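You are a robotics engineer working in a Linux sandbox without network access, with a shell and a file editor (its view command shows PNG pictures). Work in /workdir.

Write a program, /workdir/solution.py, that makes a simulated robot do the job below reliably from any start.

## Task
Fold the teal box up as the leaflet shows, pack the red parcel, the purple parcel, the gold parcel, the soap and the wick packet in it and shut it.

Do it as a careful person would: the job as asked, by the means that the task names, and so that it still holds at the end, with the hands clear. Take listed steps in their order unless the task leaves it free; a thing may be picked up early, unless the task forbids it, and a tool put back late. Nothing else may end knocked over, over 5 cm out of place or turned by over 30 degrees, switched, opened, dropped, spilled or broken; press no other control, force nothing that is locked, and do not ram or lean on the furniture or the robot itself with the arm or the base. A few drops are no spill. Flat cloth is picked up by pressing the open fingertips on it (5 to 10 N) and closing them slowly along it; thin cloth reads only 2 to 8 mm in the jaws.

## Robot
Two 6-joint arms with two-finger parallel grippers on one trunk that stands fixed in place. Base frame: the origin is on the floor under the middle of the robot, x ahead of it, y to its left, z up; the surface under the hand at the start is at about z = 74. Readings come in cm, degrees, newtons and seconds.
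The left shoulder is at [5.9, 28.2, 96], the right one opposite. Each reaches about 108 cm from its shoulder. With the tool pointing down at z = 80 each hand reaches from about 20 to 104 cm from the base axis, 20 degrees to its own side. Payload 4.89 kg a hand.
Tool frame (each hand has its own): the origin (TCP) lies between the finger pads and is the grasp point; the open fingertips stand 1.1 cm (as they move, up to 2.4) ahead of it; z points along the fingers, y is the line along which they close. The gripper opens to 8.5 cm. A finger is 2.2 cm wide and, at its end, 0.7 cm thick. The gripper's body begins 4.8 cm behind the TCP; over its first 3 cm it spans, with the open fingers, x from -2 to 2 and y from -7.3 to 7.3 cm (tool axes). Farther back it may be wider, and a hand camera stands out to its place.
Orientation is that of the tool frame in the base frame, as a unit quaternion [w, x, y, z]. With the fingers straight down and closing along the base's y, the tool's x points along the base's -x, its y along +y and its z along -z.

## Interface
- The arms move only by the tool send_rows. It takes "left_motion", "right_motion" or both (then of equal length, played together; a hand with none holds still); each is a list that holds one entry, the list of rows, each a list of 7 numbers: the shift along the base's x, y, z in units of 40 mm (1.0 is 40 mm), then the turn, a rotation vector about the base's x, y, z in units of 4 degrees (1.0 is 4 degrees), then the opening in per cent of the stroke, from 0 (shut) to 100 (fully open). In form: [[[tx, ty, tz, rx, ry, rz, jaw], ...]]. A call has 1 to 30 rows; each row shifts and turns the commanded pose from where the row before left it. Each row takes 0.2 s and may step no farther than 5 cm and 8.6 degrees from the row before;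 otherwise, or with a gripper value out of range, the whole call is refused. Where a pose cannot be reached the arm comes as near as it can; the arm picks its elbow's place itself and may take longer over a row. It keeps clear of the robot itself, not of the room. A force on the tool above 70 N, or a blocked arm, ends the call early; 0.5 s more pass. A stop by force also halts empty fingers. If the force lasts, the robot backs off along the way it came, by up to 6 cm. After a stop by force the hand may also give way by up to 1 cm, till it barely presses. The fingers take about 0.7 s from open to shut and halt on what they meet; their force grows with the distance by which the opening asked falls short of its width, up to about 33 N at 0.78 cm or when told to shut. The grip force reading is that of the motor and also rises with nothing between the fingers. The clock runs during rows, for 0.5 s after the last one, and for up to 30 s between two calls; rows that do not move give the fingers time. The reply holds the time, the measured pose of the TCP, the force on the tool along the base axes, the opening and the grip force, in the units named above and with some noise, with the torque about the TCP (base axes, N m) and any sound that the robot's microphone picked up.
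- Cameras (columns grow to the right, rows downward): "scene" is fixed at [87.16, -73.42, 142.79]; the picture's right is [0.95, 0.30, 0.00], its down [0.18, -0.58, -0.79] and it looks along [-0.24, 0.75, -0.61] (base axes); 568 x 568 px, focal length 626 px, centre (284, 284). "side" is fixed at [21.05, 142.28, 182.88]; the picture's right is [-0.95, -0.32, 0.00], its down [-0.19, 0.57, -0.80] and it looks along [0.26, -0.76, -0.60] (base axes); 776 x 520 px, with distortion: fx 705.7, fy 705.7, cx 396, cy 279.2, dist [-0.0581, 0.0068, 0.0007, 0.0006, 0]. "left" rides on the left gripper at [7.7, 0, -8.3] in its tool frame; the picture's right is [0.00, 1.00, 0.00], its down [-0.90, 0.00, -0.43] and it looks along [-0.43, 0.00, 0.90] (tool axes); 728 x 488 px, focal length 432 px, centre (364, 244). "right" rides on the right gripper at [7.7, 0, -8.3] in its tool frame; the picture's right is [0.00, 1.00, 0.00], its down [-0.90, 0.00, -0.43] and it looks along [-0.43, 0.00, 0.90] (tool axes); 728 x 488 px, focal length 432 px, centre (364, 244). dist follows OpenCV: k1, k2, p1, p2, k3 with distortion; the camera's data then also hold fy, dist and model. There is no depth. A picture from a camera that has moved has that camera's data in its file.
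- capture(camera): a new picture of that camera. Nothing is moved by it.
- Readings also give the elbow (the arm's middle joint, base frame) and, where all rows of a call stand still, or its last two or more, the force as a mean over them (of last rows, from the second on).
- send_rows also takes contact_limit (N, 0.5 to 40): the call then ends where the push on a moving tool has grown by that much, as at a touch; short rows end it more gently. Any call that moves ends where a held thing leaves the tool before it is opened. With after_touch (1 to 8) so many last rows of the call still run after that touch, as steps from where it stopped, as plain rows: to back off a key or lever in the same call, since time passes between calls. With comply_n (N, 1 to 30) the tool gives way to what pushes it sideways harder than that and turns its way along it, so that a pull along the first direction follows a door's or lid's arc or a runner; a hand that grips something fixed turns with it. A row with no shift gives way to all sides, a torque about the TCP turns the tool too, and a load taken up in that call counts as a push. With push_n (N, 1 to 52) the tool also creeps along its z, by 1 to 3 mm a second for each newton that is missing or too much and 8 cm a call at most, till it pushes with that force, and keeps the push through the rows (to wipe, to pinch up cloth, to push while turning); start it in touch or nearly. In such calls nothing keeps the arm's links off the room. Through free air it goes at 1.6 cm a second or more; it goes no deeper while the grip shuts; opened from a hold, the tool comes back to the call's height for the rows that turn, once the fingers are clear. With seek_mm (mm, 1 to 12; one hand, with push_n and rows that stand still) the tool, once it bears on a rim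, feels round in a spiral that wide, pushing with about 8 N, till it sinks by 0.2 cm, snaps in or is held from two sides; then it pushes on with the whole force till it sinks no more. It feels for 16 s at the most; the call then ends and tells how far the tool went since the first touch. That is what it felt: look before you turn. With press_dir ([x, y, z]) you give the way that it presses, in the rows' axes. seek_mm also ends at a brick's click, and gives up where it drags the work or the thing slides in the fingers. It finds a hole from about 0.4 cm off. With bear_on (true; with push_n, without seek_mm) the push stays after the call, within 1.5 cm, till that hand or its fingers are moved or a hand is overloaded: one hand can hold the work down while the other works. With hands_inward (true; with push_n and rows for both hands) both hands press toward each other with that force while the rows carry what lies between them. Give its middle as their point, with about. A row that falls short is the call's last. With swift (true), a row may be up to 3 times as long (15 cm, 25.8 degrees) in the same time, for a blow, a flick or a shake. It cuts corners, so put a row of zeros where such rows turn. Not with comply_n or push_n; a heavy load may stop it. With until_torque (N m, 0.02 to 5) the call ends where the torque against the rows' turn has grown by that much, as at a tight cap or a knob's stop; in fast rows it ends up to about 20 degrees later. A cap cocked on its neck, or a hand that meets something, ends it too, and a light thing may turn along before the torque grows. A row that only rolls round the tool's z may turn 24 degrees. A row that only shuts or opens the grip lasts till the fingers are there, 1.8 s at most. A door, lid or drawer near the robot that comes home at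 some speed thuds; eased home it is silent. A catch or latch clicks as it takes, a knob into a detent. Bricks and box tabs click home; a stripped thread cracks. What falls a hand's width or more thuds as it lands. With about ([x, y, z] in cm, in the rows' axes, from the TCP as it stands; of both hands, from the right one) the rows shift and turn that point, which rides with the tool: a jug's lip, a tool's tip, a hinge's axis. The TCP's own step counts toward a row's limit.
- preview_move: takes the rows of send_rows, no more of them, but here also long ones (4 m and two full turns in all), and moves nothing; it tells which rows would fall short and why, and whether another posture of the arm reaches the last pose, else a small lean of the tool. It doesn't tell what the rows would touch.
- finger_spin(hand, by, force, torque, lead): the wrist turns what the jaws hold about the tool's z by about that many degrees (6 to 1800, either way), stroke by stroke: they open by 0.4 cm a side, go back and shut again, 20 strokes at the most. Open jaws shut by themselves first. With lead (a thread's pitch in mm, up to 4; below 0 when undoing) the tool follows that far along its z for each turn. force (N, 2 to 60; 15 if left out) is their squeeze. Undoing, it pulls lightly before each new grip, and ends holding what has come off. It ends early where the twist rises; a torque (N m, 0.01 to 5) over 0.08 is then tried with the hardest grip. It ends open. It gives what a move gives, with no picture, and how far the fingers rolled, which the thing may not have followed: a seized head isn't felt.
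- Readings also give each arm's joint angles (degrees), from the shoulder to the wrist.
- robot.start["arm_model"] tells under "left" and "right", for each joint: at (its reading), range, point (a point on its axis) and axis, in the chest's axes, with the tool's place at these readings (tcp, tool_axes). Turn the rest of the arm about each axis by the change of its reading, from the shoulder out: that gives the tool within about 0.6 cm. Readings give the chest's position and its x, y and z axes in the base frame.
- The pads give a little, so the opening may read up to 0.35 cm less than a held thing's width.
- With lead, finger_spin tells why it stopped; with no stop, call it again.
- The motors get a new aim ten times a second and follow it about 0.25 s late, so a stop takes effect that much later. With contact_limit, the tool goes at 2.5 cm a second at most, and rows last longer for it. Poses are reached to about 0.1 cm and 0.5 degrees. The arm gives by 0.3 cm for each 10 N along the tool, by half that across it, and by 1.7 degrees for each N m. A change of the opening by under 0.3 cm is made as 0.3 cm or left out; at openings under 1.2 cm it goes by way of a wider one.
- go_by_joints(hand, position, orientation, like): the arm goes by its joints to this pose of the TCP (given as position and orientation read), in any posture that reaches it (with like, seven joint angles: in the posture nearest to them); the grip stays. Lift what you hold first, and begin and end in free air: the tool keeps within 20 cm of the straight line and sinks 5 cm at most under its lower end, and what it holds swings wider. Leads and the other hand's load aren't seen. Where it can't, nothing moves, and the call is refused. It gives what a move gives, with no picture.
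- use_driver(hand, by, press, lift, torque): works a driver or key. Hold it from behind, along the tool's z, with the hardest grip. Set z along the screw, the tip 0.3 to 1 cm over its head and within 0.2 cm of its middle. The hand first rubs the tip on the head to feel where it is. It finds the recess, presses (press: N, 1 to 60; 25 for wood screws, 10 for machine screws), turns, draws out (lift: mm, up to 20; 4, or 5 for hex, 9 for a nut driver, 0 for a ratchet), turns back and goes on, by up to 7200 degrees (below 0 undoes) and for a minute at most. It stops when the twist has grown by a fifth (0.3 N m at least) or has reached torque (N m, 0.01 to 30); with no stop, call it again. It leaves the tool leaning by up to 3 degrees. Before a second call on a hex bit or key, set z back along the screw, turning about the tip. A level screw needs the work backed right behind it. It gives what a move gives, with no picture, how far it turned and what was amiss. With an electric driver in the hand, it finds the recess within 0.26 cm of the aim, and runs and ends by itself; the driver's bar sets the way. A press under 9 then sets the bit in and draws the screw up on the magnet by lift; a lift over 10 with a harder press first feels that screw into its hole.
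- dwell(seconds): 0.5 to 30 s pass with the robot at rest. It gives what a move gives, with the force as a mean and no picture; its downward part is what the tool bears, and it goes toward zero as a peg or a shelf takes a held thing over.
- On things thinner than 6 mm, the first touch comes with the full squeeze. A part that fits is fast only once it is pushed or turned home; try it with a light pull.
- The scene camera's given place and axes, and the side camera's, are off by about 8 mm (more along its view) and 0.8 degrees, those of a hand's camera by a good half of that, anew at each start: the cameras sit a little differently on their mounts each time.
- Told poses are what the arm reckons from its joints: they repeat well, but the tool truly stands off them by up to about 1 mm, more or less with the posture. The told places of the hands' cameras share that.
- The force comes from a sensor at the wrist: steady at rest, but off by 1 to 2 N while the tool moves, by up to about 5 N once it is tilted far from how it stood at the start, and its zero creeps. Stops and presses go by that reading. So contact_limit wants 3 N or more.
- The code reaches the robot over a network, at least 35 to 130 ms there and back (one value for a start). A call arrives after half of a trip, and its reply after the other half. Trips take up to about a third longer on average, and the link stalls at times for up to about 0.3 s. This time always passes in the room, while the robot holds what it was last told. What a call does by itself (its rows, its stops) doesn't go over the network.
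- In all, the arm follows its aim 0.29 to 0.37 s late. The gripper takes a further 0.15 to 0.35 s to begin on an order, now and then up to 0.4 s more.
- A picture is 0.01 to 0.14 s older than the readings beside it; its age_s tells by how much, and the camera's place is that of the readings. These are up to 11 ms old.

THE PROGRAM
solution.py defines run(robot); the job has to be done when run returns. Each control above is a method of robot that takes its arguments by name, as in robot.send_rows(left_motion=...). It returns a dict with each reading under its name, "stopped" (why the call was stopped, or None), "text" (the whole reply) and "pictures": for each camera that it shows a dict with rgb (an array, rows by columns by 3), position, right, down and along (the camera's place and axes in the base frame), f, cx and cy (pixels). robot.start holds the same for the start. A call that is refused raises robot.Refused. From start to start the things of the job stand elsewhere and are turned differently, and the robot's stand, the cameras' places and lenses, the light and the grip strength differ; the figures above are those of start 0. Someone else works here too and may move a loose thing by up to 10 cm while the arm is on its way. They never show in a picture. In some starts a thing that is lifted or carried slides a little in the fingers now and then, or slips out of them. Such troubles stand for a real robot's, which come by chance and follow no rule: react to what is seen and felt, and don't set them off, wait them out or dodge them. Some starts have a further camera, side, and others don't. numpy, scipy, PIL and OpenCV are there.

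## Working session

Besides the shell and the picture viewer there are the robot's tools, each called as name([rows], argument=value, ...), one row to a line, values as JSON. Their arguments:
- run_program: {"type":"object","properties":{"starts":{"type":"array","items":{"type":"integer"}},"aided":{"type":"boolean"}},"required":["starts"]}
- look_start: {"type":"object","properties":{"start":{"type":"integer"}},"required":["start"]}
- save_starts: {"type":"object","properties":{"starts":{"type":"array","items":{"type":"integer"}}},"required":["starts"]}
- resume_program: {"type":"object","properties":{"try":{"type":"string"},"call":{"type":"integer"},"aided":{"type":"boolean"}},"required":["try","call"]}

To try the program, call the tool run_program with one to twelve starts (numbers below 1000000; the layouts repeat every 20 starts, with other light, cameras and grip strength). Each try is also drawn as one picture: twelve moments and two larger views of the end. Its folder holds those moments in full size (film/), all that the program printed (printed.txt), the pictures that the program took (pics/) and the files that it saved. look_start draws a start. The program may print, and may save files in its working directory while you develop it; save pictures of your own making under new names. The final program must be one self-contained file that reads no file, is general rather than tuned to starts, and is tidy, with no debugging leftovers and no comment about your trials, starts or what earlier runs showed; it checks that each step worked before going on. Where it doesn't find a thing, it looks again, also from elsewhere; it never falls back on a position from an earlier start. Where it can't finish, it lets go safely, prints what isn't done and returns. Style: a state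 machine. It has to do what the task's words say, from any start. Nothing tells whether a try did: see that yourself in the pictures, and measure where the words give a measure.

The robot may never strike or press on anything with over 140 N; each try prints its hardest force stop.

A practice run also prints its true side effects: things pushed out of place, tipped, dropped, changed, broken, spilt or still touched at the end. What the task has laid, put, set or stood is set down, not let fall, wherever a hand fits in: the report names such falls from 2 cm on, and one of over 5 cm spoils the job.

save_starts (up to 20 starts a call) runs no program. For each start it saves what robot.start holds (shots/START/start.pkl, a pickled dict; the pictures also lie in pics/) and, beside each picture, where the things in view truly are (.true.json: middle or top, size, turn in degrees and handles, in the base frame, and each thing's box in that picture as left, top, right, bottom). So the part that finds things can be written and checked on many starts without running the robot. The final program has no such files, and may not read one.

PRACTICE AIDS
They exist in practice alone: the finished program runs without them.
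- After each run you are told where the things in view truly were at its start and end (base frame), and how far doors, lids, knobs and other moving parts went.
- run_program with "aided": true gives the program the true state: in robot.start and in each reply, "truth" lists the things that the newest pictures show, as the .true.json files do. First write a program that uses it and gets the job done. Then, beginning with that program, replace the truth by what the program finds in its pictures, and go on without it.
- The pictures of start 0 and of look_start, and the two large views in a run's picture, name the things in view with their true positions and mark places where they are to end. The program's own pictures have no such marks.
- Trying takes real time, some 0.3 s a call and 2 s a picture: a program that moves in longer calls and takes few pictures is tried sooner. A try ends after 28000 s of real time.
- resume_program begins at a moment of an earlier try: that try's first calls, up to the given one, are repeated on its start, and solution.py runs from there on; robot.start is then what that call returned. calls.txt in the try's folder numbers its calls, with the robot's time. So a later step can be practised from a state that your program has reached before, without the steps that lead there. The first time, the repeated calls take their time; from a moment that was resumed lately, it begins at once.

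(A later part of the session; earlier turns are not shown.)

run_program(starts=[107,116,118,100,119,102], aided=true)

```text
start 107: the program ran to its end; ended at 835 s after 314 calls; force stops 0; side effects: none; picture: runs/060_start107/film.png
truly, at the start (base frame, cm): teal box middle [58.5, -14.7, 74.1], turned 19.0 degrees; red parcel middle [71.7, -40.2, 75.7], turned -59.0 degrees; teal box inside top [58.5, -14.5, 74.3], turned 19.0 degrees; purple parcel middle [45.8, -44.7, 75.7], turned 35.0 degrees; gold parcel middle [42.8, 33.1, 75.7], turned 163.0 degrees; soap middle [62.1, -52.1, 75.5], turned -76.0 degrees; wick packet middle [71.6, 16.5, 75.5], turned 32.0 degrees; teal box back wall middle [54.4, -2.7, 74.1], turned to -0.0 degrees (shut 90.0, open 0.0); teal box lid middle [50.4, 8.7, 74.1], turned to 0.0 degrees (shut 90.0, open 0.0); teal box left front ear middle [48.9, -31.5, 74.1], turned to 0.0 degrees (shut 90.0, open 0.0); teal box right back ear middle [68.2, 2.0, 74.1], turned to 0.0 degrees (shut 90.0, open 0.0); teal box right lid wing middle [63.2, 13.5, 74.1], turned to 0.0 degrees (shut 90.0, open 0.0); teal box left back ear middle [40.6, -7.6, 74.1], turned to 0.0 degrees (shut 90.0, open 0.0); teal box left lid wing middle [37.4, 4.5, 74.1], turned to 0.0 degrees (shut 90.0, open 0.0); teal box lid flap middle [46.6, 19.7, 74.1], turned to 0.0 degrees (shut 90.0, open 0.0); teal box inner wall middle [64.5, -31.8, 74.1], turned to 0.0 degrees (shut 90.0, open 0.0)
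truly, at the end (base frame, cm): teal box middle [60.7, -13.7, 74.1], turned 18.0 degrees; red parcel middle [67.8, -13.4, 76.0], turned -72.0 degrees; purple parcel middle [61.3, -15.8, 76.0], turned 108.0 degrees; gold parcel middle [54.7, -18.0, 76.0], turned 108.0 degrees; soap middle [63.1, -6.6, 75.8], turned -162.0 degrees; wick packet middle [54.5, -9.6, 75.8], turned 18.0 degrees; teal box wall top middle [63.7, -23.1, 79.1], turned to 83.4 degrees (shut 90.0, open 0.0); teal box left front ear middle [54.9, -26.0, 76.6], turned to 89.6 degrees (shut 90.0, open 0.0); teal box front wall middle [63.8, -23.4, 76.6], turned to 89.5 degrees (shut 90.0, open 0.0); teal box inner wall middle [63.6, -22.8, 76.7], turned to 95.8 degrees (shut 90.0, open 0.0); teal box lid flap middle [63.4, -22.0, 76.5], turned to 102.6 degrees (shut 90.0, open 0.0); teal box right front ear middle [72.5, -20.2, 76.6], turned to 89.6 degrees (shut 90.0, open 0.0); teal box lid middle [60.5, -13.3, 78.8], turned to 91.1 degrees (shut 90.0, open 0.0); teal box left lid wing middle [49.4, -17.2, 76.8], turned to 87.8 degrees (shut 90.0, open 0.0); teal box left side middle [49.1, -17.5, 76.6], turned to 89.6 degrees (shut 90.0, open 0.0); teal box right lid wing middle [71.4, -10.1, 76.8], turned to 99.9 degrees (shut 90.0, open 0.0)
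truly, parts that move: teal box back wall turns from 90 (shut) to 0 (open) degrees: -0 at the start, -1 to 90.7 on the way, 90.7 at the end; teal box lid turns from 90 (shut) to 0 (open) degrees: 0 at the start, -2.7 to 91.1 on the way, 91.1 at the end; teal box left front ear turns from 90 (shut) to 0 (open) degrees: 0 at the start, -53.4 to 149.2 on the way, 89.6 at the end; teal box right back ear turns from 90 (shut) to 0 (open) degrees: 0 at the start, -27.9 to 160.8 on the way, 96 at the end; teal box right lid wing turns from 90 (shut) to 0 (open) degrees: 0 at the start, 0 to 169.3 on the way, 99.9 at the end; teal box left back ear turns from 90 (shut) to 0 (open) degrees: 0 at the start, -53.3 to 165.1 on the way, 97.2 at the end; teal box left lid wing turns from 90 (shut) to 0 (open) degrees: 0 at the start, 0 to 87.9 on the way, 87.8 at the end; teal box lid flap turns from 90 (shut) to 0 (open) degrees: 0 at the start, 0 to 172 on the way, 102.6 at the end
r[-0.07 -0.03] 0.1 t0 top=81 inner=98 fbear=95 nbear=98
[pack 156] grip True 7.6 [check_packing 170]   look#173 r 60.2 -12.0 19.8 q0.84  err[-0.07 -0.04] 0.2 t0 top=81 inner=98 fbear=95 nbear=98
[pack 173]   spot#178 gold True [-1.43 48.3 ] -37 err[0.27 0.18] 0 z75.7
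grip True 7.7 [check_packing 187]   look#190 r 60.2 -12.0 19.7 q0.84  err[-0.06 -0.04] 0.3 t0 top=81 inner=98 fbear=95 nbear=98
[pack 190] grip True 19.3 [check_packing 204]   look#207 r 60.2 -12.0 19.8 q0.84  err[-0.04 -0.06] 0.2 t0 top=81 inner=98 fbear=95 nbear=98
[pack 207]   spot#212 wick True [20.08 23.02] 12 err[0.31 0.07] -0 z75.5
grip True 5.9 [check_packing 221]   look#224 r 60.2 -12.1 19.8 q0.84  err[-0.03 -0.04] 0.2 t0 top=81 inner=98 fbear=95 nbear=98
[fold_lid_edges 224]   look#227 r 60.2 -12.1 19.8 q0.84  err[-0.03 -0.03] 0.2 t0 top=81 inner=98 fbear=95 nbear=98
  look#233 l 60.1 -11.9 19.9 q0.99 [ 1. -1. -3.] err[ 0.02 -0.23] 0.1 t0 flap=1
  look#263 l 60.1 -12.1 19.6 q0.89 [ 99.  48. 104.] err[ 0.25 -0.16] -0.6 t0 fwing=100 nwing=39 flap=103
[bring_lid_up 263]   look#267 r 60.3 -12.2 19.8 q0.84  err[ 0.13 -0.05] 0.2 t0 top=81 inner=98 fbear=95 nbear=97
  look#273 l 60.1 -12.0 19.8 q0.97 [0.] err[ 0.21 -0.24] 0.2 t0 
  look#285 l 60.1 -12.4 19.4 q0.89 [36.] err[ 0.28 -0.26] -0.4 t0 
[swing_lid 285]   look#294 r 60.5 -12.6 19.4 q0.79 [92. 24.] err[-0.02 -0.07] -0.4 t0 lid=26 back=91
[tuck_wing 294]       #295 l [10.99  3.87 20.33] F[0.25 3.41 0.8 ] w4.28
      #296 r [-16.29   3.93  20.02] F[1.02 1.01 1.77] w0.0
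      #297 r [-13.67   0.46  18.25] F[-7.73  1.88  4.13] w0.0
      #298 l [11.39  2.16 19.03] F[9.15 1.33 1.92] w4.35 r [-13.7   -0.97  16.83] F[-5.84  2.02  4.96] w0.0
      #299 l [11.74  0.24 17.8 ] F[6.82 1.81 0.88] w4.32 r [-13.68  -2.24  15.16] F[-4.56  1.53  4.54] w0.0
      #300 l [12.24 -1.43 16.48] F[7.58 1.99 0.29] w4.28 r [-13.65  -3.31  13.41] F[-4.86  1.76  4.77] w0.0
      #301 r [-16.92  -7.81  15.73] F[0.92 0.21 1.2 ] w0.0
      #302 r [-17.99 -19.96  22.42] F[-0.18 -0.46  0.31] w0.0
      #303 l [ 0.03 -0.98 14.38] F[0.74 2.39 1.  ] w0.0
[press_lid 303]       #304 l [ 0.03 -2.98  7.44] F[0.5  1.95 5.1 ] w0.0
      #305 l [ 0.03 -2.98  7.41] F[0.59 1.7  4.2 ] w0.0
      #306 l [ 0.01 -3.06 10.69] F[ 0.83  1.73 -0.16] w0.0
[check_lid 306]   look#309 r 60.3 -13.9 18.2 q0.71 [90. 90.] err[0.46 0.04] -0.2 t0 lid=91
  look#311 r 60.7 -13.7 18.1 q0.82 [89. 90.] err[0.03 0.04] -0.1 t0 nwing=88 lid=91
END t835 fwing=100 nwing=88 flap=103 lid=91 top=83 inner=96

start 116: the program ran to its end; ended at 856 s after 314 calls; force stops 0; side effects: none; picture: runs/060_start116/film.png
truly, at the start (base frame, cm): teal box middle [60.6, -21.2, 74.1], turned -9.0 degrees; red parcel middle [53.5, -52.7, 75.7], turned 50.0 degrees; teal box inside top [60.6, -21.0, 74.3], turned -9.0 degrees; purple parcel middle [63.9, -50.6, 75.7], turned 105.0 degrees; gold parcel middle [49.6, 30.6, 75.7], turned -165.0 degrees; soap middle [73.9, -56.8, 75.5], turned 52.0 degrees; wick packet middle [50.7, 21.3, 75.5], turned -18.0 degrees; teal box left back ear middle [48.2, -6.4, 74.1], turned to 0.0 degrees (shut 90.0, open 0.0); teal box left lid wing middle [51.2, 5.8, 74.1], turned to 0.0 degrees (shut 90.0, open 0.0); teal box back wall middle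 [62.6, -8.7, 74.1], turned to -0.0 degrees (shut 90.0, open 0.0); teal box lid middle [64.6, 3.2, 74.1], turned to 0.0 degrees (shut 90.0, open 0.0); teal box left side middle [46.2, -18.8, 74.1], turned to 0.0 degrees (shut 90.0, open 0.0); teal box lid flap middle [66.5, 14.7, 74.1], turned to 0.0 degrees (shut 90.0, open 0.0); teal box inner wall middle [57.7, -39.1, 74.1], turned to 0.0 degrees (shut 90.0, open 0.0); teal box right lid wing middle [78.1, 1.4, 74.1], turned to 0.0 degrees (shut 90.0, open 0.0); teal box right back ear middle [77.0, -11.1, 74.1], turned to 0.0 degrees (shut 90.0, open 0.0)
truly, at the end (base frame, cm): teal box middle [61.1, -21.9, 74.1], turned -9.0 degrees; red parcel middle [67.6, -25.2, 76.0], turned 81.0 degrees; teal box inside top [61.1, -21.7, 74.3], turned -9.0 degrees; purple parcel middle [60.7, -23.8, 76.0], turned 80.0 degrees; gold parcel middle [53.8, -22.8, 76.0], turned -99.0 degrees; soap middle [66.6, -16.5, 75.8], turned -9.0 degrees; wick packet middle [57.6, -15.3, 75.8], turned -9.0 degrees; teal box wall top middle [59.6, -31.6, 79.1], turned to 82.7 degrees (shut 90.0, open 0.0); teal box left front ear middle [50.5, -30.2, 76.6], turned to 89.6 degrees (shut 90.0, open 0.0); teal box front wall middle [59.6, -31.9, 76.6], turned to 89.5 degrees (shut 90.0, open 0.0); teal box inner wall middle [59.7, -31.2, 76.7], turned to 96.3 degrees (shut 90.0, open 0.0); teal box lid flap middle [59.8, -30.5, 76.6], turned to 102.7 degrees (shut 90.0, open 0.0); teal box right front ear middle [68.7, -33.0, 76.6], turned to 89.6 degrees (shut 90.0, open 0.0); teal box lid middle [61.2, -21.4, 78.8], turned to 90.9 degrees (shut 90.0, open 0.0); teal box left lid wing middle [49.5, -19.9, 76.8], turned to 87.8 degrees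 (shut 90.0, open 0.0); teal box left side middle [49.1, -20.0, 76.6], turned to 89.5 degrees (shut 90.0, open 0.0)
truly, parts that move: teal box left back ear turns from 90 (shut) to 0 (open) degrees: 0 at the start, -35.1 to 163.5 on the way, 96.4 at the end; teal box left lid wing turns from 90 (shut) to 0 (open) degrees: 0 at the start, 0 to 93 on the way, 87.8 at the end; teal box back wall turns from 90 (shut) to 0 (open) degrees: -0 at the start, -0.4 to 90.7 on the way, 90.7 at the end; teal box lid turns from 90 (shut) to 0 (open) degrees: 0 at the start, -2.7 to 90.9 on the way, 90.9 at the end; teal box left side turns from 90 (shut) to 0 (open) degrees: 0 at the start, 0 to 148.4 on the way, 89.5 at the end; teal box lid flap turns from 90 (shut) to 0 (open) degrees: 0 at the start, 0 to 172 on the way, 102.7 at the end; teal box inner wall turns from 90 (shut) to 0 (open) degrees: 0 at the start, 0 to 107 on the way, 96.3 at the end; teal box right lid wing turns from 90 (shut) to 0 (open) degrees: 0 at the start, 0 to 169 on the way, 99.8 at the end
 -0.2 t0 fside=87 nside=88
[fold_front_ear 48]   ear 88  ear 88[raise_front_wa 62]   look#64 r 60.2 -19.4 -6.9 q0.96 [1.] err[-0.09 -0.05] -0.1 t0 
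F [-3.3   0.51 14.42]
[roll_inner_wal 73] [seat_front_wal 84]   look#86 r 60.1 -19.3 -6.8 q0.99 [91.] err[-0.07  0.02] -0.2 t0 front=90
    #88 ['heard: click, click']
[fold_back_ears 89]   drag right [ 1.11 -0.88  0.  ]
  ear 98  ear 98[raise_back_wal 117]   look#119 l 61.0 -20.0 -6.3 q0.99 [-0.] err[ 0.06 -0.07] 0.3 t0 
  look#132 l 61.0 -20.2 -6.6 q0.93 [32.] err[0.13 0.  ] -0.4 t0 back=32
[lay_lid_open 132]   look#140 l 61.1 -20.1 -6.6 q0.99 [0.] err[-0.   -0.09] -0.4 t0 
[pack 140] grip True 8.7 [check_packing 155] [pack 158] grip True 8.3 [check_packing 172] [pack 175] grip True 7.4 [check_packing 189] [pack 192] grip True 18.2 [check_packing 206] [pack 209] grip True 7.6 [check_packing 223] [fold_lid_edges 226]   look#235 l 61.0 -20.1 -6.7 q1.00 [ 1. -0. -1.] err[ 0.1  -0.09] -0.3 t0 flap=1
  look#264 l 60.8 -20.2 -7.3 q0.84 [ 97.  52. 121.] err[ 0.34 -0.12] 0.3 t0 fwing=100 nwing=40 flap=103
[bring_lid_up 264]   look#274 l 61.0 -20.2 -7.3 q0.97 [1.] err[ 0.1  -0.21] 0.3 t0 
  look#285 l 60.9 -20.5 -7.8 q0.81 [36.] err[ 0.17 -0.09] -0.2 t0 
[swing_lid 285]   look#294 r 61.3 -20.6 -7.6 q0.88 [91. 26.] err[-0.2  -0.02] -0.4 t0 lid=27 back=91
[tuck_wing 294]       #295 l [10.89  3.94 20.31] F[-1.96  1.05  1.6 ] w4.28
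      #296 r [-16.38   3.93  19.97] F[ 1.7  -1.34  0.57] w0.0
      #297 r [-13.69   0.55  18.31] F[-7.72 -0.66  3.54] w0.0
      #298 l [11.42  2.33 18.86] F[7.01 1.39 0.88] w4.28 r [-13.65  -0.98  16.86] F[-5.81 -1.54  3.9 ] w0.0
      #299 l [11.66  0.49 17.68] F[5.45 1.37 1.01] w4.31 r [-13.65  -2.26  15.2 ] F[-4.59 -1.01  3.85] w0.0
      #300 l [12.16 -1.21 16.33] F[5.11 1.04 1.24] w4.19 r [-13.78  -3.23  13.28] F[-3.87 -1.31  2.05] w0.0
      #301 l [12.15 -1.28 16.4 ] F[ 5.05  0.68 -0.1 ] w4.25 r [-13.56  -3.25  13.29] F[-4.58  0.3   2.3 ] w0.0
      #302 r [-17.87 -19.97  22.42] F[-0.99  0.14  0.3 ] w0.0
      #303 l [ 0.04 -0.82 14.4 ] F[-0.07  2.01  1.6 ] w0.0
[press_lid 303]       #304 l [ 0.05 -2.88  7.52] F[-1.51  1.29  5.56] w0.0
      #305 l [ 0.05 -2.88  7.49] F[-1.16  1.06  4.86] w0.0
      #306 l [ 0.   -2.84 10.75] F[-0.91  0.85  0.34] w0.0
[check_lid 306]   look#309 r 61.2 -21.8 -8.8 q1.00 [95. 90.] err[-0.07 -0.08] -0.2 t0 nwing=88 lid=91
  look#311 r 61.1 -21.8 -8.9 q0.99 [94. 90.] err[-0.02 -0.08] -0.1 t0 nwing=88 lid=91
END t856 nwing=88 flap=103 lid=91 top=83 inner=96

start 118: the program ran to its end; ended at 838 s after 305 calls; force stops 0; side effects: none; picture: runs/060_start118/film.png
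truly, at the start (base frame, cm): teal box middle [57.8, -3.4, 74.1], turned 26.0 degrees; red parcel middle [41.7, -37.0, 75.7], turned -37.0 degrees; teal box inside top [57.7, -3.3, 74.3], turned 26.0 degrees; purple parcel middle [61.1, -37.8, 75.7], turned -91.0 degrees; gold parcel middle [52.7, 51.6, 75.7], turned -142.0 degrees; soap middle [69.3, -31.5, 75.5], turned -56.0 degrees; wick packet middle [66.5, 41.3, 75.5], turned -41.0 degrees; teal box right lid wing middle [59.2, 25.1, 74.1], turned to 0.0 degrees (shut 90.0, open 0.0); teal box right back ear middle [65.5, 14.2, 74.1], turned to 0.0 degrees (shut 90.0, open 0.0); teal box lid middle [47.0, 18.8, 74.1], turned to 0.0 degrees (shut 90.0, open 0.0); teal box lid flap middle [42.0, 29.3, 74.1], turned to 0.0 degrees (shut 90.0, open 0.0); teal box back wall middle [52.3, 7.9, 74.1], turned to -0.0 degrees (shut 90.0, open 0.0); teal box inner wall middle [65.7, -19.8, 74.1], turned to 0.0 degrees (shut 90.0, open 0.0); teal box wall top middle [64.5, -17.3, 74.1], turned to -0.0 degrees (shut 90.0, open 0.0); teal box right side middle [71.0, 2.9, 74.1], turned to 0.0 degrees (shut 90.0, open 0.0); leaflet middle [91.4, 8.5, 87.3], turned -92.0 degrees
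truly, at the end (base frame, cm): teal box middle [58.1, -4.4, 74.1], turned 24.0 degrees; red parcel middle [65.1, -3.2, 76.0], turned -67.0 degrees; teal box inside top [58.0, -4.2, 74.3], turned 24.0 degrees; purple parcel middle [58.8, -6.4, 76.0], turned -67.0 degrees; gold parcel middle [52.3, -9.1, 76.0], turned -67.0 degrees; soap middle [59.8, 2.7, 75.8], turned 24.0 degrees; wick packet middle [51.5, -0.8, 75.8], turned 24.0 degrees; teal box wall top middle [62.1, -13.4, 79.1], turned to 83.8 degrees (shut 90.0, open 0.0); teal box left front ear middle [53.6, -17.1, 76.6], turned to 89.6 degrees (shut 90.0, open 0.0); teal box front wall middle [62.2, -13.7, 76.6], turned to 89.4 degrees (shut 90.0, open 0.0); teal box inner wall middle [61.9, -13.0, 76.7], turned to 95.3 degrees (shut 90.0, open 0.0); teal box lid flap middle [61.6, -12.3, 76.6], turned to 102.7 degrees (shut 90.0, open 0.0); teal box right front ear middle [70.5, -9.7, 76.6], turned to 89.6 degrees (shut 90.0, open 0.0); teal box lid middle [57.9, -4.0, 78.8], turned to 90.8 degrees (shut 90.0, open 0.0); teal box left lid wing middle [47.3, -9.0, 76.9], turned to 87.8 degrees (shut 90.0, open 0.0); teal box left side middle [47.0, -9.3, 76.6], turned to 89.5 degrees (shut 90.0, open 0.0)
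truly, parts that move: teal box right lid wing turns from 90 (shut) to 0 (open) degrees: 0 at the start, 0 to 169.5 on the way, 100.1 at the end; teal box right back ear turns from 90 (shut) to 0 (open) degrees: 0 at the start, -31.3 to 161.2 on the way, 96 at the end; teal box lid turns from 90 (shut) to 0 (open) degrees: 0 at the start, -2.7 to 90.8 on the way, 90.8 at the end; teal box lid flap turns from 90 (shut) to 0 (open) degrees: 0 at the start, 0 to 172 on the way, 102.7 at the end; teal box back wall turns from 90 (shut) to 0 (open) degrees: -0 at the start, -1.3 to 90.7 on the way, 90.7 at the end; teal box inner wall turns from 90 (shut) to 0 (open) degrees: 0 at the start, 0 to 106.8 on the way, 95.3 at the end; teal box wall top turns from 90 (shut) to 0 (open) degrees: -0 at the start, -0 to 98.3 on the way, 83.8 at the end; teal box right side turns from 90 (shut) to 0 (open) degrees: 0 at the start, 0 to 147.5 on the way, 89.3 at the end
ides 9]   drag left [-0.47  1.34  0.  ]
  look#25 r 56.9 -2.7 25.8 q0.99 [3. 1.] err[0.09 0.06] 0.2 t0 
  look#47 r 57.1 -2.5 26.0 q0.98 [87. 91.] err[0.08 0.  ] 0.0 t0 fside=88 nside=90
[fold_front_ear 47]   ear 88  ear 88[raise_front_wa 61]   look#63 r 57.2 -2.5 25.9 q0.96 [1.] err[0.04 0.02] 0.1 t0 
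F [-1.82  1.25 13.39]
[roll_inner_wal 72] [seat_front_wal 82]   look#84 r 57.0 -2.5 25.8 q0.99 [89.] err[ 0.09 -0.02] 0.2 t0 front=90
    #86 ['heard: click, click']
[fold_back_ears 87]   ear 96  ear 98[raise_back_wal 108]   look#110 l 57.0 -2.5 26.1 q1.00 [0.] err[ 0.11 -0.18] -0.1 t0 
  look#122 l 57.1 -2.8 26.2 q0.95 [31.] err[ 0.1  -0.09] -0.2 t0 back=31
[lay_lid_open 122]   look#130 l 57.1 -2.7 26.3 q1.00 [0.] err[ 0.07 -0.18] -0.3 t0 
[pack 130] grip True 10.0 [check_packing 147] [pack 150] grip True 9.6 [check_packing 164] [pack 167] grip True 10.6 [check_packing 181] [pack 184] grip True 18.6 [check_packing 198] [pack 201] grip True 9.6 [check_packing 215] [fold_lid_edges 218]   look#227 l 57.0 -2.6 26.2 q0.99 [1. 1. 1.] err[ 0.07 -0.22] -0.2 t0 flap=1
  look#256 l 57.1 -2.8 26.0 q0.98 [101.  42. 111.] err[ 0.08 -0.18] -0.0 t0 fwing=100 nwing=41 flap=103
[bring_lid_up 256]   look#266 l 57.1 -2.7 26.0 q0.98 [0.] err[ 0.04 -0.19] 0.0 t0 
  look#277 l 57.4 -3.2 25.6 q0.94 [35.] err[ 0.12 -0.24] 0.4 t0 
[swing_lid 277]   look#286 r 57.6 -3.4 25.5 q0.92 [91. 25.] err[ 0.05 -0.01] -0.5 t0 lid=26 back=91
[tuck_wing 286]       #287 l [10.95  4.03 20.28] F[-0.8   2.04  0.2 ] w4.24
      #288 r [-16.37   3.95  20.07] F[-1.59  0.31  1.84] w0.0
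      #289 r [-13.67   0.53  18.28] F[-9.35  0.42  4.35] w0.0
      #290 l [11.39  2.29 18.91] F[ 6.6  -0.02 -0.19] w4.31 r [-13.58  -1.01  16.79] F[-7.97  0.81  4.28] w0.0
      #291 l [11.64  0.44 17.69] F[5.47 1.23 0.36] w4.2 r [-13.6   -2.3   15.15] F[-7.   -0.08  3.41] w0.0
      #292 l [12.16 -1.21 16.46] F[ 4.16  1.03 -0.35] w4.2 r [-13.57  -3.29  13.34] F[-5.31  1.08  3.7 ] w0.0
      #293 r [-18.   -20.06  22.38] F[-0.   -0.1   0.38] w0.0
      #294 l [ 0.11 -0.65 14.38] F[0.6  1.26 2.  ] w0.0
[press_lid 294]       #295 l [ 0.03 -2.7   7.43] F[-1.09  1.09  4.04] w0.0
      #296 l [ 0.03 -2.7   7.4 ] F[-0.98  0.9   3.35] w0.0
      #297 l [ 0.01 -2.74 10.7 ] F[-0.58  0.46 -0.23] w0.0
[check_lid 297]   look#300 r 58.0 -4.4 23.6 q0.98 [90. 90.] err[ 0.08 -0.06] 0.4 t0 nwing=88 lid=91
  look#302 r 58.1 -4.4 23.5 q0.95 [90. 90.] err[ 0.01 -0.05] 0.5 t0 nwing=88 lid=91
END t838 nwing=88 flap=103 lid=91 top=84 inner=95

start 100: the program ran to its end; ended at 882 s after 327 calls; force stops 0; side effects: none; picture: runs/060_start100/film.png
truly, at the start (base frame, cm): teal box middle [66.7, -0.2, 74.1], turned 29.0 degrees; red parcel middle [48.6, -34.2, 75.7], turned 106.0 degrees; teal box inside top [66.6, -0.1, 74.3], turned 29.0 degrees; purple parcel middle [81.2, -25.4, 75.7], turned 69.0 degrees; gold parcel middle [57.2, 43.7, 75.7], turned 24.0 degrees; soap middle [57.7, -29.7, 75.5], turned -87.0 degrees; wick packet middle [72.4, 37.7, 75.5], turned 23.0 degrees; teal box right lid wing middle [66.6, 28.3, 74.1], turned to 0.0 degrees (shut 90.0, open 0.0); teal box left front ear middle [60.0, -18.4, 74.1], turned to 0.0 degrees (shut 90.0, open 0.0); teal box inner wall middle [75.4, -16.2, 74.1], turned to 0.0 degrees (shut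 90.0, open 0.0); teal box wall top middle [74.1, -13.8, 74.1], turned to -0.0 degrees (shut 90.0, open 0.0); teal box lid middle [54.8, 21.4, 74.1], turned to 0.0 degrees (shut 90.0, open 0.0); teal box right back ear middle [73.5, 17.8, 74.1], turned to 0.0 degrees (shut 90.0, open 0.0); teal box front wall middle [72.8, -11.3, 74.1], turned to -0.0 degrees (shut 90.0, open 0.0); teal box back wall middle [60.6, 10.8, 74.1], turned to -0.0 degrees (shut 90.0, open 0.0); teal box lid flap middle [49.2, 31.7, 74.1], turned to 0.0 degrees (shut 90.0, open 0.0)
truly, at the end (base frame, cm): teal box middle [64.7, -2.2, 74.1], turned 27.0 degrees; red parcel middle [71.8, -1.0, 76.0], turned 117.0 degrees; purple parcel middle [65.7, -4.2, 76.0], turned 116.0 degrees; gold parcel middle [59.3, -7.4, 76.0], turned -64.0 degrees; soap middle [65.9, 5.4, 75.8], turned -153.0 degrees; wick packet middle [58.0, 1.1, 75.8], turned 26.0 degrees; teal box wall top middle [69.2, -11.0, 79.1], turned to 86.0 degrees (shut 90.0, open 0.0); teal box left front ear middle [60.9, -15.2, 76.6], turned to 89.6 degrees (shut 90.0, open 0.0); teal box front wall middle [69.3, -11.3, 76.6], turned to 89.4 degrees (shut 90.0, open 0.0); teal box inner wall middle [69.0, -10.6, 76.7], turned to 93.1 degrees (shut 90.0, open 0.0); teal box lid flap middle [68.6, -10.0, 76.6], turned to 102.7 degrees (shut 90.0, open 0.0); teal box lid middle [64.5, -1.8, 78.8], turned to 90.8 degrees (shut 90.0, open 0.0); teal box left lid wing middle [54.1, -7.4, 76.9], turned to 87.8 degrees (shut 90.0, open 0.0); teal box left side middle [53.9, -7.7, 76.6], turned to 89.5 degrees (shut 90.0, open 0.0); teal box right lid wing middle [74.8, 3.1, 76.9], turned to 100.6 degrees (shut 90.0, open 0.0); teal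 box right side middle [75.6, 3.3, 76.6], turned to 89.5 degrees (shut 90.0, open 0.0)
truly, parts that move: teal box right lid wing turns from 90 (shut) to 0 (open) degrees: 0 at the start, 0 to 170.3 on the way, 100.6 at the end; teal box left front ear turns from 90 (shut) to 0 (open) degrees: 0 at the start, -49.6 to 148.7 on the way, 89.6 at the end; teal box inner wall turns from 90 (shut) to 0 (open) degrees: 0 at the start, 0 to 107.3 on the way, 93.1 at the end; teal box wall top turns from 90 (shut) to 0 (open) degrees: -0 at the start, -0 to 98.4 on the way, 86 at the end; teal box lid turns from 90 (shut) to 0 (open) degrees: 0 at the start, 0 to 90.8 on the way, 90.8 at the end; teal box right back ear turns from 90 (shut) to 0 (open) degrees: 0 at the start, -27.9 to 160.7 on the way, 96.4 at the end; teal box front wall turns from 90 (shut) to 0 (open) degrees: -0 at the start, -0 to 91.1 on the way, 89.4 at the end; teal box back wall turns from 90 (shut) to 0 (open) degrees: -0 at the start, -1.3 to 90.7 on the way, 90.7 at the end
6 inner=93 fbear=95 nbear=98
[pack 181] [check_packing 184]   look#187 r 63.8 -1.0 28.7 q0.78  err[ 0.07 -0.1 ] 0.3 t0 flap=1 top=86 inner=93 fbear=95 nbear=98
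[pack 187] grip True 7.3 [check_packing 201]   look#204 r 63.7 -0.9 28.7 q0.76  err[ 0.02 -0.29] 0.3 t0 flap=1 top=86 inner=93 fbear=95 nbear=98
[pack 204] grip True 17.9 [check_packing 218]   look#221 r 63.8 -1.0 28.6 q0.83  err[ 0.04 -0.1 ] 0.4 t0 flap=1 top=86 inner=93 fbear=95 nbear=98
[pack 221] grip True 6.9 [check_packing 235]   look#238 r 63.8 -1.0 28.7 q0.79  err[ 0.03 -0.1 ] 0.3 t0 flap=1 top=86 inner=93 fbear=95 nbear=98
[fold_lid_edges 238]   look#241 r 63.8 -0.9 28.7 q0.81  err[ 0.05 -0.21] 0.3 t0 flap=1 top=86 inner=93 fbear=95 nbear=98
  look#247 l 63.8 -1.0 28.8 q1.00 [0. 1. 3.] err[ 0.02 -0.17] 0.2 t0 flap=1
  look#276 l 63.9 -1.1 29.0 q0.99 [102.  44. 111.] err[ 0.09 -0.16] 0.0 t0 fwing=101 nwing=41 flap=103
[bring_lid_up 276]   look#280 r 64.0 -1.0 29.0 q0.81  err[-0.02 -0.06] -0.0 t0 flap=103 top=86 inner=93 fbear=95 nbear=98
  look#286 l 63.9 -1.0 29.4 q0.98 [2.] err[-0.01 -0.14] -0.4 t0 
  look#298 l 63.9 -1.0 29.3 q0.85 [40.] err[ 0.09 -0.38] -0.3 t0 
[swing_lid 298]   look#305 r 64.1 -1.2 29.1 q0.79  err[ 0.02 -0.12] -0.1 t0 fwing=101 flap=103 lid=26 back=91 top=86 inner=93 fbear=96
  look#307 r 64.2 -1.2 29.1 q0.88 [92. 24.] err[-0.03 -0.11] -0.1 t0 lid=26 back=91
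[tuck_wing 307]       #308 l [10.9   4.03 20.24] F[-0.7   1.42  0.9 ] w4.2
      #309 r [-16.36   3.91  19.96] F[ 0.95  1.17 -0.13] w0.0
      #310 r [-13.75   0.49  18.24] F[-7.02  2.42  2.35] w0.0
      #311 l [11.32  2.28 18.81] F[5.89 0.29 0.72] w4.29 r [-13.72  -1.01  16.79] F[-5.5   0.84  3.39] w0.0
      #312 l [11.61  0.47 17.66] F[4.29 0.87 1.09] w4.36 r [-13.69  -2.24  15.21] F[-4.72  1.5   3.26] w0.0
      #313 l [12.11 -1.22 16.36] F[3.87 1.75 2.33] w4.36 r [-13.64  -3.28  13.34] F[-4.04  0.91  2.58] w0.0
      #314 r [-18.13 -20.06  22.38] F[0.15 0.57 0.21] w0.0
      #315 l [12.73 -1.27 16.11] F[0.24 0.44 2.5 ] w4.16
      #316 l [ 0.04 -0.85 14.43] F[0.64 1.36 1.6 ] w0.0
[press_lid 316]       #317 l [-0.04 -2.76  7.53] F[-1.46  0.8   5.51] w0.0
      #318 l [-0.04 -2.76  7.5 ] F[-1.31  0.69  4.72] w0.0
      #319 l [-0.   -2.84 10.72] F[-0.9   0.19  0.38] w0.0
[check_lid 319]   look#322 r 64.7 -2.1 27.0 q0.79 [90. 90.] err[-0.02 -0.09] 0.0 t0 nwing=88 lid=91
  look#324 r 64.7 -2.1 26.9 q0.93 [88. 90.] err[-0.   -0.09] 0.1 t0 nwing=88 lid=91
END t882 fwing=101 nwing=88 flap=103 lid=91 top=86 inner=93

start 119: the program ran to its end; ended at 1025 s after 382 calls; force stops 0; side effects: none; picture: runs/060_start119/film.png
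truly, at the start (base frame, cm): teal box middle [64.3, -18.1, 74.1], turned 20.0 degrees; red parcel middle [68.3, -50.5, 75.7], turned 88.0 degrees; teal box inside top [64.2, -18.0, 74.3], turned 20.0 degrees; purple parcel middle [88.1, -40.0, 75.7], turned -105.0 degrees; gold parcel middle [60.8, 34.9, 75.7], turned -156.0 degrees; soap middle [60.8, -51.3, 75.5], turned 92.0 degrees; wick packet middle [49.5, 33.3, 75.5], turned -38.0 degrees; teal box right lid wing middle [68.5, 10.1, 74.1], turned to 0.0 degrees (shut 90.0, open 0.0); teal box lid middle [55.8, 5.1, 74.1], turned to 0.0 degrees (shut 90.0, open 0.0); teal box left front ear middle [54.9, -35.1, 74.1], turned to 0.0 degrees (shut 90.0, open 0.0); teal box right back ear middle [73.7, -1.3, 74.1], turned to 0.0 degrees (shut 90.0, open 0.0); teal box back wall middle [60.0, -6.3, 74.1], turned to -0.0 degrees (shut 90.0, open 0.0); teal box lid flap middle [51.8, 16.1, 74.1], turned to 0.0 degrees (shut 90.0, open 0.0); teal box left side middle [50.6, -23.1, 74.1], turned to 0.0 degrees (shut 90.0, open 0.0); teal box front wall middle [68.6, -30.0, 74.1], turned to -0.0 degrees (shut 90.0, open 0.0); teal box wall top middle [69.6, -32.6, 74.1], turned to -0.0 degrees (shut 90.0, open 0.0)
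truly, at the end (base frame, cm): teal box middle [63.6, -26.6, 74.1], turned 21.0 degrees; red parcel middle [71.1, -27.2, 75.9], turned 110.0 degrees; teal box inside top [63.5, -26.4, 74.3], turned 21.0 degrees; purple parcel middle [64.0, -28.6, 76.0], turned -72.0 degrees; gold parcel middle [57.4, -30.8, 76.0], turned -71.0 degrees; soap middle [66.3, -20.4, 75.8], turned 0.0 degrees; wick packet middle [57.1, -22.2, 75.8], turned 20.0 degrees; teal box left lid wing middle [47.7, -23.3, 87.2], turned to 5.1 degrees (shut 90.0, open 0.0); teal box lid flap middle [62.3, -23.4, 94.5], turned to 102.8 degrees (shut 90.0, open 0.0); teal box left front ear middle [58.4, -39.1, 76.7], turned to 89.6 degrees (shut 90.0, open 0.0); teal box left side middle [52.2, -30.9, 76.6], turned to 89.0 degrees (shut 90.0, open 0.0); teal box wall top middle [67.1, -35.8, 79.1], turned to 83.1 degrees (shut 90.0, open 0.0); teal box lid middle [60.3, -18.2, 86.9], turned to 60.2 degrees (shut 90.0, open 0.0); teal box inner wall middle [66.9, -35.5, 76.7], turned to 96.0 degrees (shut 90.0, open 0.0); teal box front wall middle [67.2, -36.1, 76.6], turned to 89.5 degrees (shut 90.0, open 0.0); teal box left back ear middle [51.3, -21.1, 76.6], turned to 95.8 degrees (shut 90.0, open 0.0)
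truly, parts that move: teal box right lid wing turns from 90 (shut) to 0 (open) degrees: 0 at the start, 0 to 172 on the way, 103.3 at the end; teal box lid turns from 90 (shut) to 0 (open) degrees: 0 at the start, -2.7 to 93.8 on the way, 60.2 at the end; teal box left front ear turns from 90 (shut) to 0 (open) degrees: 0 at the start, -54 to 150.3 on the way, 89.6 at the end; teal box right back ear turns from 90 (shut) to 0 (open) degrees: 0 at the start, -27.5 to 163 on the way, 158.1 at the end; teal box back wall turns from 90 (shut) to 0 (open) degrees: -0 at the start, -0.4 to 91 on the way, 80.2 at the end; teal box lid flap turns from 90 (shut) to 0 (open) degrees: 0 at the start, 0 to 172 on the way, 102.8 at the end; teal box left side turns from 90 (shut) to 0 (open) degrees: 0 at the start, 0 to 153.2 on the way, 89 at the end; teal box front wall turns from 90 (shut) to 0 (open) degrees: -0 at the start, -0 to 90.5 on the way, 89.5 at the end
11.03   0.04   3.41] w0.0
      #327 l [11.76  2.38 19.38] F[16.55  3.17  4.85] w4.4 r [-13.8   -0.92  17.16] F[-12.01   2.97  11.86] w0.0
      #328 l [12.32  0.61 18.5 ] F[19.86  1.66  9.4 ] w4.48 r [-13.93  -2.16  15.6 ] F[-16.    4.1  16.7] w0.0
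      #329 l [12.64 -0.7  16.86] F[25.08 -0.45  6.4 ] w4.87 r [-14.15  -3.24  13.62] F[-23.31   1.42  12.49] w0.0
      #330 r [-16.8   -7.31  15.47] F[ 0.7  -0.07  0.7 ] w0.0
      #331 r [-18.03 -19.95  22.4 ] F[-0.81  0.12  0.02] w0.0
      #332 l [ 0.13 -0.84 14.59] F[2.67 1.19 0.9 ] w0.0
[press_lid 332]       #333 l [ 0.16 -3.09  8.87] F[-1.37  1.37 24.99] w0.0
      #334 l [ 0.18 -3.16  8.82] F[ 0.26 -3.29 22.74] w0.0
      #335 l [ 0.17 -2.89 10.92] F[ 2.28  1.02 -0.27] w0.0
[check_lid 335]     fit 0.15
  look#338 r 64.9 -24.4 14.9 q0.92 [95. 90.] err[-0.03 -0.13] 0.1 t0 lid=58
  look#340 r 64.9 -24.4 14.8 q0.88 [-1. -0.] err[-0.04 -0.12] 0.2 t0 nwing=1 lid=58
!! #340 the lid does not stay shut
    nwing=1 flap=102 lid=58 top=83 inner=96 nbear=96
[find_lid 343]   look#346 r 64.9 -24.4 14.8 q0.98 [25. 50. 25.] err[-0.04 -0.1 ] 0.2 t0 lid=58
[swing_lid 346]   look#362 r 65.0 -24.4 14.9 q0.75 [89. 28.] err[ 0.01 -0.12] 0.1 t0 lid=62 back=62
[tuck_wing 362]       #363 l [10.88  3.89 20.22] F[ 1.71  0.99 -0.2 ] w4.23
      #364 r [-16.39   3.88  19.97] F[1.98 0.08 0.62] w0.0
      #365 r [-13.84   0.49  18.32] F[-12.34   0.13   5.45] w0.0
      #366 l [11.73  2.3  19.12] F[14.67  0.86  2.66] w4.45 r [-13.75  -0.93  17.09] F[-7.45  1.06 10.45] w0.0
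      #367 l [11.87  0.47 17.68] F[13.84  1.22 -2.19] w4.37 r [-13.87  -2.2   15.22] F[-12.65  -0.49   4.66] w0.0
      #368 l [12.39 -1.21 16.41] F[12.52  0.35 -0.28] w4.37 r [-13.92  -3.2   13.46] F[-12.48  -0.28   6.53] w0.0
      #369 r [-16.8   -6.22  14.94] F[ 0.87 -0.23 -0.2 ] w0.0
      #370 r [-18.05 -20.01  22.41] F[-0.12 -0.08  0.13] w0.0
      #371 l [-0.06 -0.88 14.36] F[2.61 0.86 0.5 ] w0.0
[press_lid 371]       #372 l [-0.07 -2.92  9.21] F[-3.63  6.33 31.35] w0.0
      #373 l [-0.05 -3.01  9.19] F[-2.72  3.   30.55] w0.0
      #374 l [-0.11 -2.88 10.72] F[ 1.69  0.91 -0.75] w0.0
[check_lid 374]   look#377 r 63.8 -26.4 20.7 q0.70 [90. 35.] err[-0.3  -0.13] 0.3 t0 lid=60
  look#379 r 63.6 -26.5 20.8 q0.88 [5. 3.] err[ 0.01 -0.1 ] 0.2 t0 nwing=5 lid=60
!! #379 the lid does not stay shut
    nwing=5 flap=103 lid=60 top=83 inner=96 nbear=96
Not done, from "check_lid" on: the lid does not stay shut
END t1025 nwing=5 flap=103 lid=60 top=83 inner=96 nbear=96

start 102: the program ran to its end; ended at 412 s after 143 calls; force stops 0; side effects: gift pack is still touched; gift wicks is still touched; picture: runs/060_start102/film.png
truly, at the start (base frame, cm): teal box middle [78.1, -24.0, 74.1], turned 10.0 degrees; red parcel middle [62.9, -52.9, 75.7], turned 5.0 degrees; teal box inside top [78.1, -23.8, 74.3], turned 10.0 degrees; purple parcel middle [90.1, -50.3, 75.7], turned 111.0 degrees; gold parcel middle [63.0, 33.1, 75.7], turned 93.0 degrees; soap middle [73.8, -52.6, 75.5], turned -19.0 degrees; wick packet middle [64.0, 18.7, 75.5], turned 91.0 degrees; teal box left front ear middle [65.9, -39.0, 74.1], turned to 0.0 degrees (shut 90.0, open 0.0); teal box left lid wing middle [60.3, -1.6, 74.1], turned to 0.0 degrees (shut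 90.0, open 0.0); teal box left back ear middle [61.6, -14.1, 74.1], turned to 0.0 degrees (shut 90.0, open 0.0); teal box lid middle [73.8, 0.4, 74.1], turned to 0.0 degrees (shut 90.0, open 0.0); teal box lid flap middle [71.8, 11.9, 74.1], turned to 0.0 degrees (shut 90.0, open 0.0); teal box inner wall middle [81.2, -41.8, 74.1], turned to 0.0 degrees (shut 90.0, open 0.0); teal box wall top middle [80.8, -39.1, 74.1], turned to -0.0 degrees (shut 90.0, open 0.0); teal box left side middle [63.7, -26.5, 74.1], turned to 0.0 degrees (shut 90.0, open 0.0); teal box front wall middle [80.3, -36.4, 74.1], turned to -0.0 degrees (shut 90.0, open 0.0)
truly, at the end (base frame, cm): teal box middle [66.7, -25.2, 74.1], turned 10.0 degrees; red parcel middle [62.9, -52.9, 75.7], turned 5.0 degrees; teal box inside top [66.7, -25.0, 74.3], turned 10.0 degrees; purple parcel middle [90.1, -50.3, 75.7], turned 111.0 degrees; gold parcel middle [63.0, 33.1, 75.7], turned 93.0 degrees; soap middle [73.8, -52.6, 75.5], turned -19.0 degrees; wick packet middle [64.1, 18.7, 75.5], turned 91.0 degrees; teal box inner wall middle [68.3, -34.5, 76.8], turned to 97.7 degrees (shut 90.0, open 0.0); teal box lid flap middle [60.6, 10.7, 74.2], turned to 0.0 degrees (shut 90.0, open 0.0); teal box front wall middle [68.4, -35.2, 76.6], turned to 89.5 degrees (shut 90.0, open 0.0); teal box wall top middle [68.3, -34.9, 79.1], turned to 81.4 degrees (shut 90.0, open 0.0); teal box left front ear middle [59.2, -36.4, 76.6], turned to 89.6 degrees (shut 90.0, open 0.0); teal box right front ear middle [77.5, -33.4, 76.7], turned to 89.6 degrees (shut 90.0, open 0.0); teal box left side middle [54.7, -27.2, 76.6], turned to 90.0 degrees (shut 90.0, open 0.0); teal box right side middle [78.7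, -23.2, 76.6], turned to 88.8 degrees (shut 90.0, open 0.0); teal box left back ear middle [55.8, -17.4, 76.6], turned to 96.5 degrees (shut 90.0, open 0.0)
truly, parts that move: teal box left front ear turns from 90 (shut) to 0 (open) degrees: 0 at the start, -48 to 150.4 on the way, 89.6 at the end; teal box left lid wing turns from 90 (shut) to 0 (open) degrees: 0 at the start, 0 to 0 on the way, 0 at the end; teal box left back ear turns from 90 (shut) to 0 (open) degrees: 0 at the start, -48 to 163.5 on the way, 96.5 at the end; teal box lid turns from 90 (shut) to 0 (open) degrees: 0 at the start, 0 to 0.1 on the way, -0 at the end; teal box lid flap turns from 90 (shut) to 0 (open) degrees: 0 at the start, 0 to 0 on the way, 0 at the end; teal box inner wall turns from 90 (shut) to 0 (open) degrees: 0 at the start, 0 to 107.8 on the way, 97.7 at the end; teal box wall top turns from 90 (shut) to 0 (open) degrees: -0 at the start, -0 to 97.5 on the way, 81.4 at the end; teal box left side turns from 90 (shut) to 0 (open) degrees: 0 at the start, -0.8 to 151.5 on the way, 90 at the end
[survey 0] [fold_sides 9]   drag left [-11.01   0.9    0.  ]
  look#25 r 66.5 -25.2 9.7 q1.00 [-0.  2.] err[-0.08  0.01] 0.3 t0 
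  look#47 r 66.7 -25.1 9.6 q0.99 [88. 92.] err[-0.07 -0.09] 0.4 t0 fside=87 nside=90
[fold_front_ear 47]   ear 88  ear 88[raise_front_wa 61]   look#63 r 66.7 -25.2 9.6 q0.95 [-0.] err[-0.06 -0.04] 0.4 t0 
F [-0.5   0.42  7.96]
[roll_inner_wal 71] [seat_front_wal 82]   look#84 r 66.7 -25.0 9.5 q1.00 [91.] err[0.01 0.02] 0.5 t0 front=90
    #86 ['heard: click, click']
[fold_back_ears 87]   ear 98  ear 98[raise_back_wal 108]   look#110 l 66.7 -25.1 9.5 q1.00 [0.] err[-0.01 -0.05] 0.5 t0 
!! #112 the left hand met something on its way down
    top=81 inner=98 nbear=97
[raise_back_wal 115]   look#124 l 66.7 -25.1 9.5 q0.99 [0.] err[-0.02 -0.06] 0.5 t0 
!! #126 the left hand met something on its way down
    top=81 inner=98 nbear=97
[raise_back_wal 129]   look#138 l 66.7 -25.1 9.5 q0.99 [0.] err[-0.02 -0.07] 0.5 t0 
!! #140 the left hand met something on its way down
    top=81 inner=98 nbear=97
Not done, from "raise_back_wall" on: the left hand met something on its way down
END t412 top=81 inner=98 nbear=96
```

```bash
cd /workdir && grep -n -A42 "fold_lid_edges" runs/060_start119/printed.txt | cut -c1-210 | head -60; echo; grep -n -B3 -A6 '!!' runs/060_start100/printed.txt | cut -c1-250
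```

```text
11:[pack 130] grip True 7.5 [check_packing 145] [pack 148] grip True 6.6 [check_packing 162] [pack 165] grip True 6.9 [check_packing 179] [pack 182] grip True 17.1 [check_packing 196] [pack 199] grip True 7.5 [
12-  look#254 l 66.6 -18.2 19.9 q0.97 [102.  45. 104.] err[ 0.07 -0.14] 0.1 t0 fwing=101 nwing=42 flap=103
13-[bring_lid_up 254]   look#264 l 66.6 -18.2 19.9 q0.91 [0.] err[ 0.03 -0.1 ] 0.1 t0 
14-  look#275 l 66.7 -18.5 19.5 q0.94 [36.] err[ 0.12 -0.17] 0.5 t0 
15-[swing_lid 275]   look#284 r 66.9 -18.5 19.5 q0.93 [92. 25.] err[-0.04 -0.1 ] -0.5 t0 lid=26 back=91
16-[tuck_wing 284]       #285 l [11.03  3.94 20.24] F[ 1.92  0.91 -0.4 ] w4.28
17-      #286 r [-16.36   3.95  20.02] F[ 2.06 -0.12  0.4 ] w0.0
18-      #287 r [-13.66   0.5   18.27] F[-5.78  0.17  3.43] w0.0
19-      #288 l [11.46  2.24 18.91] F[9.54 1.2  0.98] w4.4 r [-13.62  -0.99  16.84] F[-4.7   0.27  2.36] w0.0
20-      #289 l [11.88  0.44 17.83] F[7.9  3.33 2.47] w4.4 r [-13.67  -2.23  15.2 ] F[-3.95  0.91  3.78] w0.0
21-      #290 l [12.54 -1.06 17.59] F[ 9.04  7.71 18.12] w4.45 r [-13.7   -3.19  13.47] F[-6.47  1.54  4.89] w0.0
22-      #291 r [-18.02 -20.05  22.43] F[-0.69  0.16 -0.41] w0.0
23-      #292 l [12.   -0.97 15.8 ] F[3.09 1.24 1.3 ] w4.23
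24-      #293 l [ 0.   -0.75 14.46] F[3.84 2.46 0.3 ] w0.0
25-[press_lid 293]       #294 l [-0.1  -2.94  7.81] F[0.41 2.53 7.39] w0.0
26-      #295 l [-0.1  -2.93  7.81] F[0.85 2.06 7.33] w0.0
27-      #296 l [-0.02 -2.8  10.8 ] F[ 2.02  0.63 -0.77] w0.0
28-[check_lid 296]     fit 0.45
29-  look#299 r 68.5 -21.5 14.1 q0.92 [95. 90.] err[ 0.02 -0.11] -0.1 t0 lid=54
30-  look#301 r 68.4 -21.5 14.1 q0.86 [1. 5.] err[ 0.05 -0.13] -0.1 t0 nwing=-4 lid=54
31-!! #301 the lid does not stay shut
32-    nwing=-4 flap=103 lid=54 top=83 inner=96 nbear=96
33-[find_lid 304]   look#307 r 68.5 -21.5 14.1 q0.99 [25. 45. 25.] err[-0.03 -0.06] -0.1 t0 lid=54
34-[swing_lid 307]   look#323 r 68.5 -21.5 14.0 q0.77 [89. 29.] err[-0.05 -0.07] -0.0 t0 lid=60 back=63
35-[tuck_wing 323]       #324 l [10.99  3.98 20.29] F[ 2.21  1.   -0.3 ] w4.2
36-      #325 r [-16.38   3.96  20.03] F[-0.88 -0.47  2.27] w0.0
37-      #326 r [-13.81   0.53  18.2 ] F[-11.03   0.04   3.41] w0.0
38-      #327 l [11.76  2.38 19.38] F[16.55  3.17  4.85] w4.4 r [-13.8   -0.92  17.16] F[-12.01   2.97  11.86] w0.0
39-      #328 l [12.32  0.61 18.5 ] F[19.86  1.66  9.4 ] w4.48 r [-13.93  -2.16  15.6 ] F[-16.    4.1  16.7] w0.0
40-      #329 l [12.64 -0.7  16.86] F[25.08 -0.45  6.4 ] w4.87 r [-14.15  -3.24  13.62] F[-23.31   1.42  12.49] w0.0
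41-      #330 r [-16.8   -7.31  15.47] F[ 0.7  -0.07  0.7 ] w0.0
42-      #331 r [-18.03 -19.95  22.4 ] F[-0.81  0.12  0.02] w0.0
43-      #332 l [ 0.13 -0.84 14.59] F[2.67 1.19 0.9 ] w0.0
44-[press_lid 332]       #333 l [ 0.16 -3.09  8.87] F[-1.37  1.37 24.99] w0.0
45-      #334 l [ 0.18 -3.16  8.82] F[ 0.26 -3.29 22.74] w0.0
46-      #335 l [ 0.17 -2.89 10.92] F[ 2.28  1.02 -0.27] w0.0
47-[check_lid 335]     fit 0.15
48-  look#338 r 64.9 -24.4 14.9 q0.92 [95. 90.] err[-0.03 -0.13] 0.1 t0 lid=58
49-  look#340 r 64.9 -24.4 14.8 q0.88 [-1. -0.] err[-0.04 -0.12] 0.2 t0 nwing=1 lid=58
50-!! #340 the lid does not stay shut
51-    nwing=1 flap=102 lid=58 top=83 inner=96 nbear=96
52-[find_lid 343]   look#346 r 64.9 -24.4 14.8 q0.98 [25. 50. 25.] err[-0.04 -0.1 ] 0.2 t0 lid=58
53-[swing_lid 346]   look#362 r 65.0 -24.4 14.9 q0.75 [89. 28.] err[ 0.01 -0.12] 0.1 t0 lid=62 back=62

9-  look#123 l 63.1 -0.6 28.7 q0.67 [36.] err[ 0.43 -0.86] 0.3 t0 back=29
10-[lay_lid_open 123]   look#131 l 63.8 -1.1 28.8 q0.99 [1.] err[ 0.1  -0.04] 0.2 t0 
11-[pack 131] grip True 8.0 [check_packing 146]   look#149 r 64.0 -0.9 28.6 q0.65  err[-0.17 -0.15] 0.4 t0 top=86 inner=93 fbear=95 nbear=98
12:[pack 149] !! #158 the purple parcel has left the fingers
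13-    top=86 inner=93 fbear=95 nbear=98
14-[check_packing 161] [pack 164] grip True 7.9 [check_packing 178]   look#181 r 63.8 -1.0 28.6 q0.77  err[ 0.02 -0.17] 0.4 t0 flap=1 top=86 inner=93 fbear=95 nbear=98
15-[pack 181] [check_packing 184]   look#187 r 63.8 -1.0 28.7 q0.78  err[ 0.07 -0.1 ] 0.3 t0 flap=1 top=86 inner=93 fbear=95 nbear=98
16-[pack 187] grip True 7.3 [check_packing 201]   look#204 r 63.7 -0.9 28.7 q0.76  err[ 0.02 -0.29] 0.3 t0 flap=1 top=86 inner=93 fbear=95 nbear=98
17-[pack 204] grip True 17.9 [check_packing 218]   look#221 r 63.8 -1.0 28.6 q0.83  err[ 0.04 -0.1 ] 0.4 t0 flap=1 top=86 inner=93 fbear=95 nbear=98
18-[pack 221] grip True 6.9 [check_packing 235]   look#238 r 63.8 -1.0 28.7 q0.79  err[ 0.03 -0.1 ] 0.3 t0 flap=1 top=86 inner=93 fbear=95 nbear=98
```

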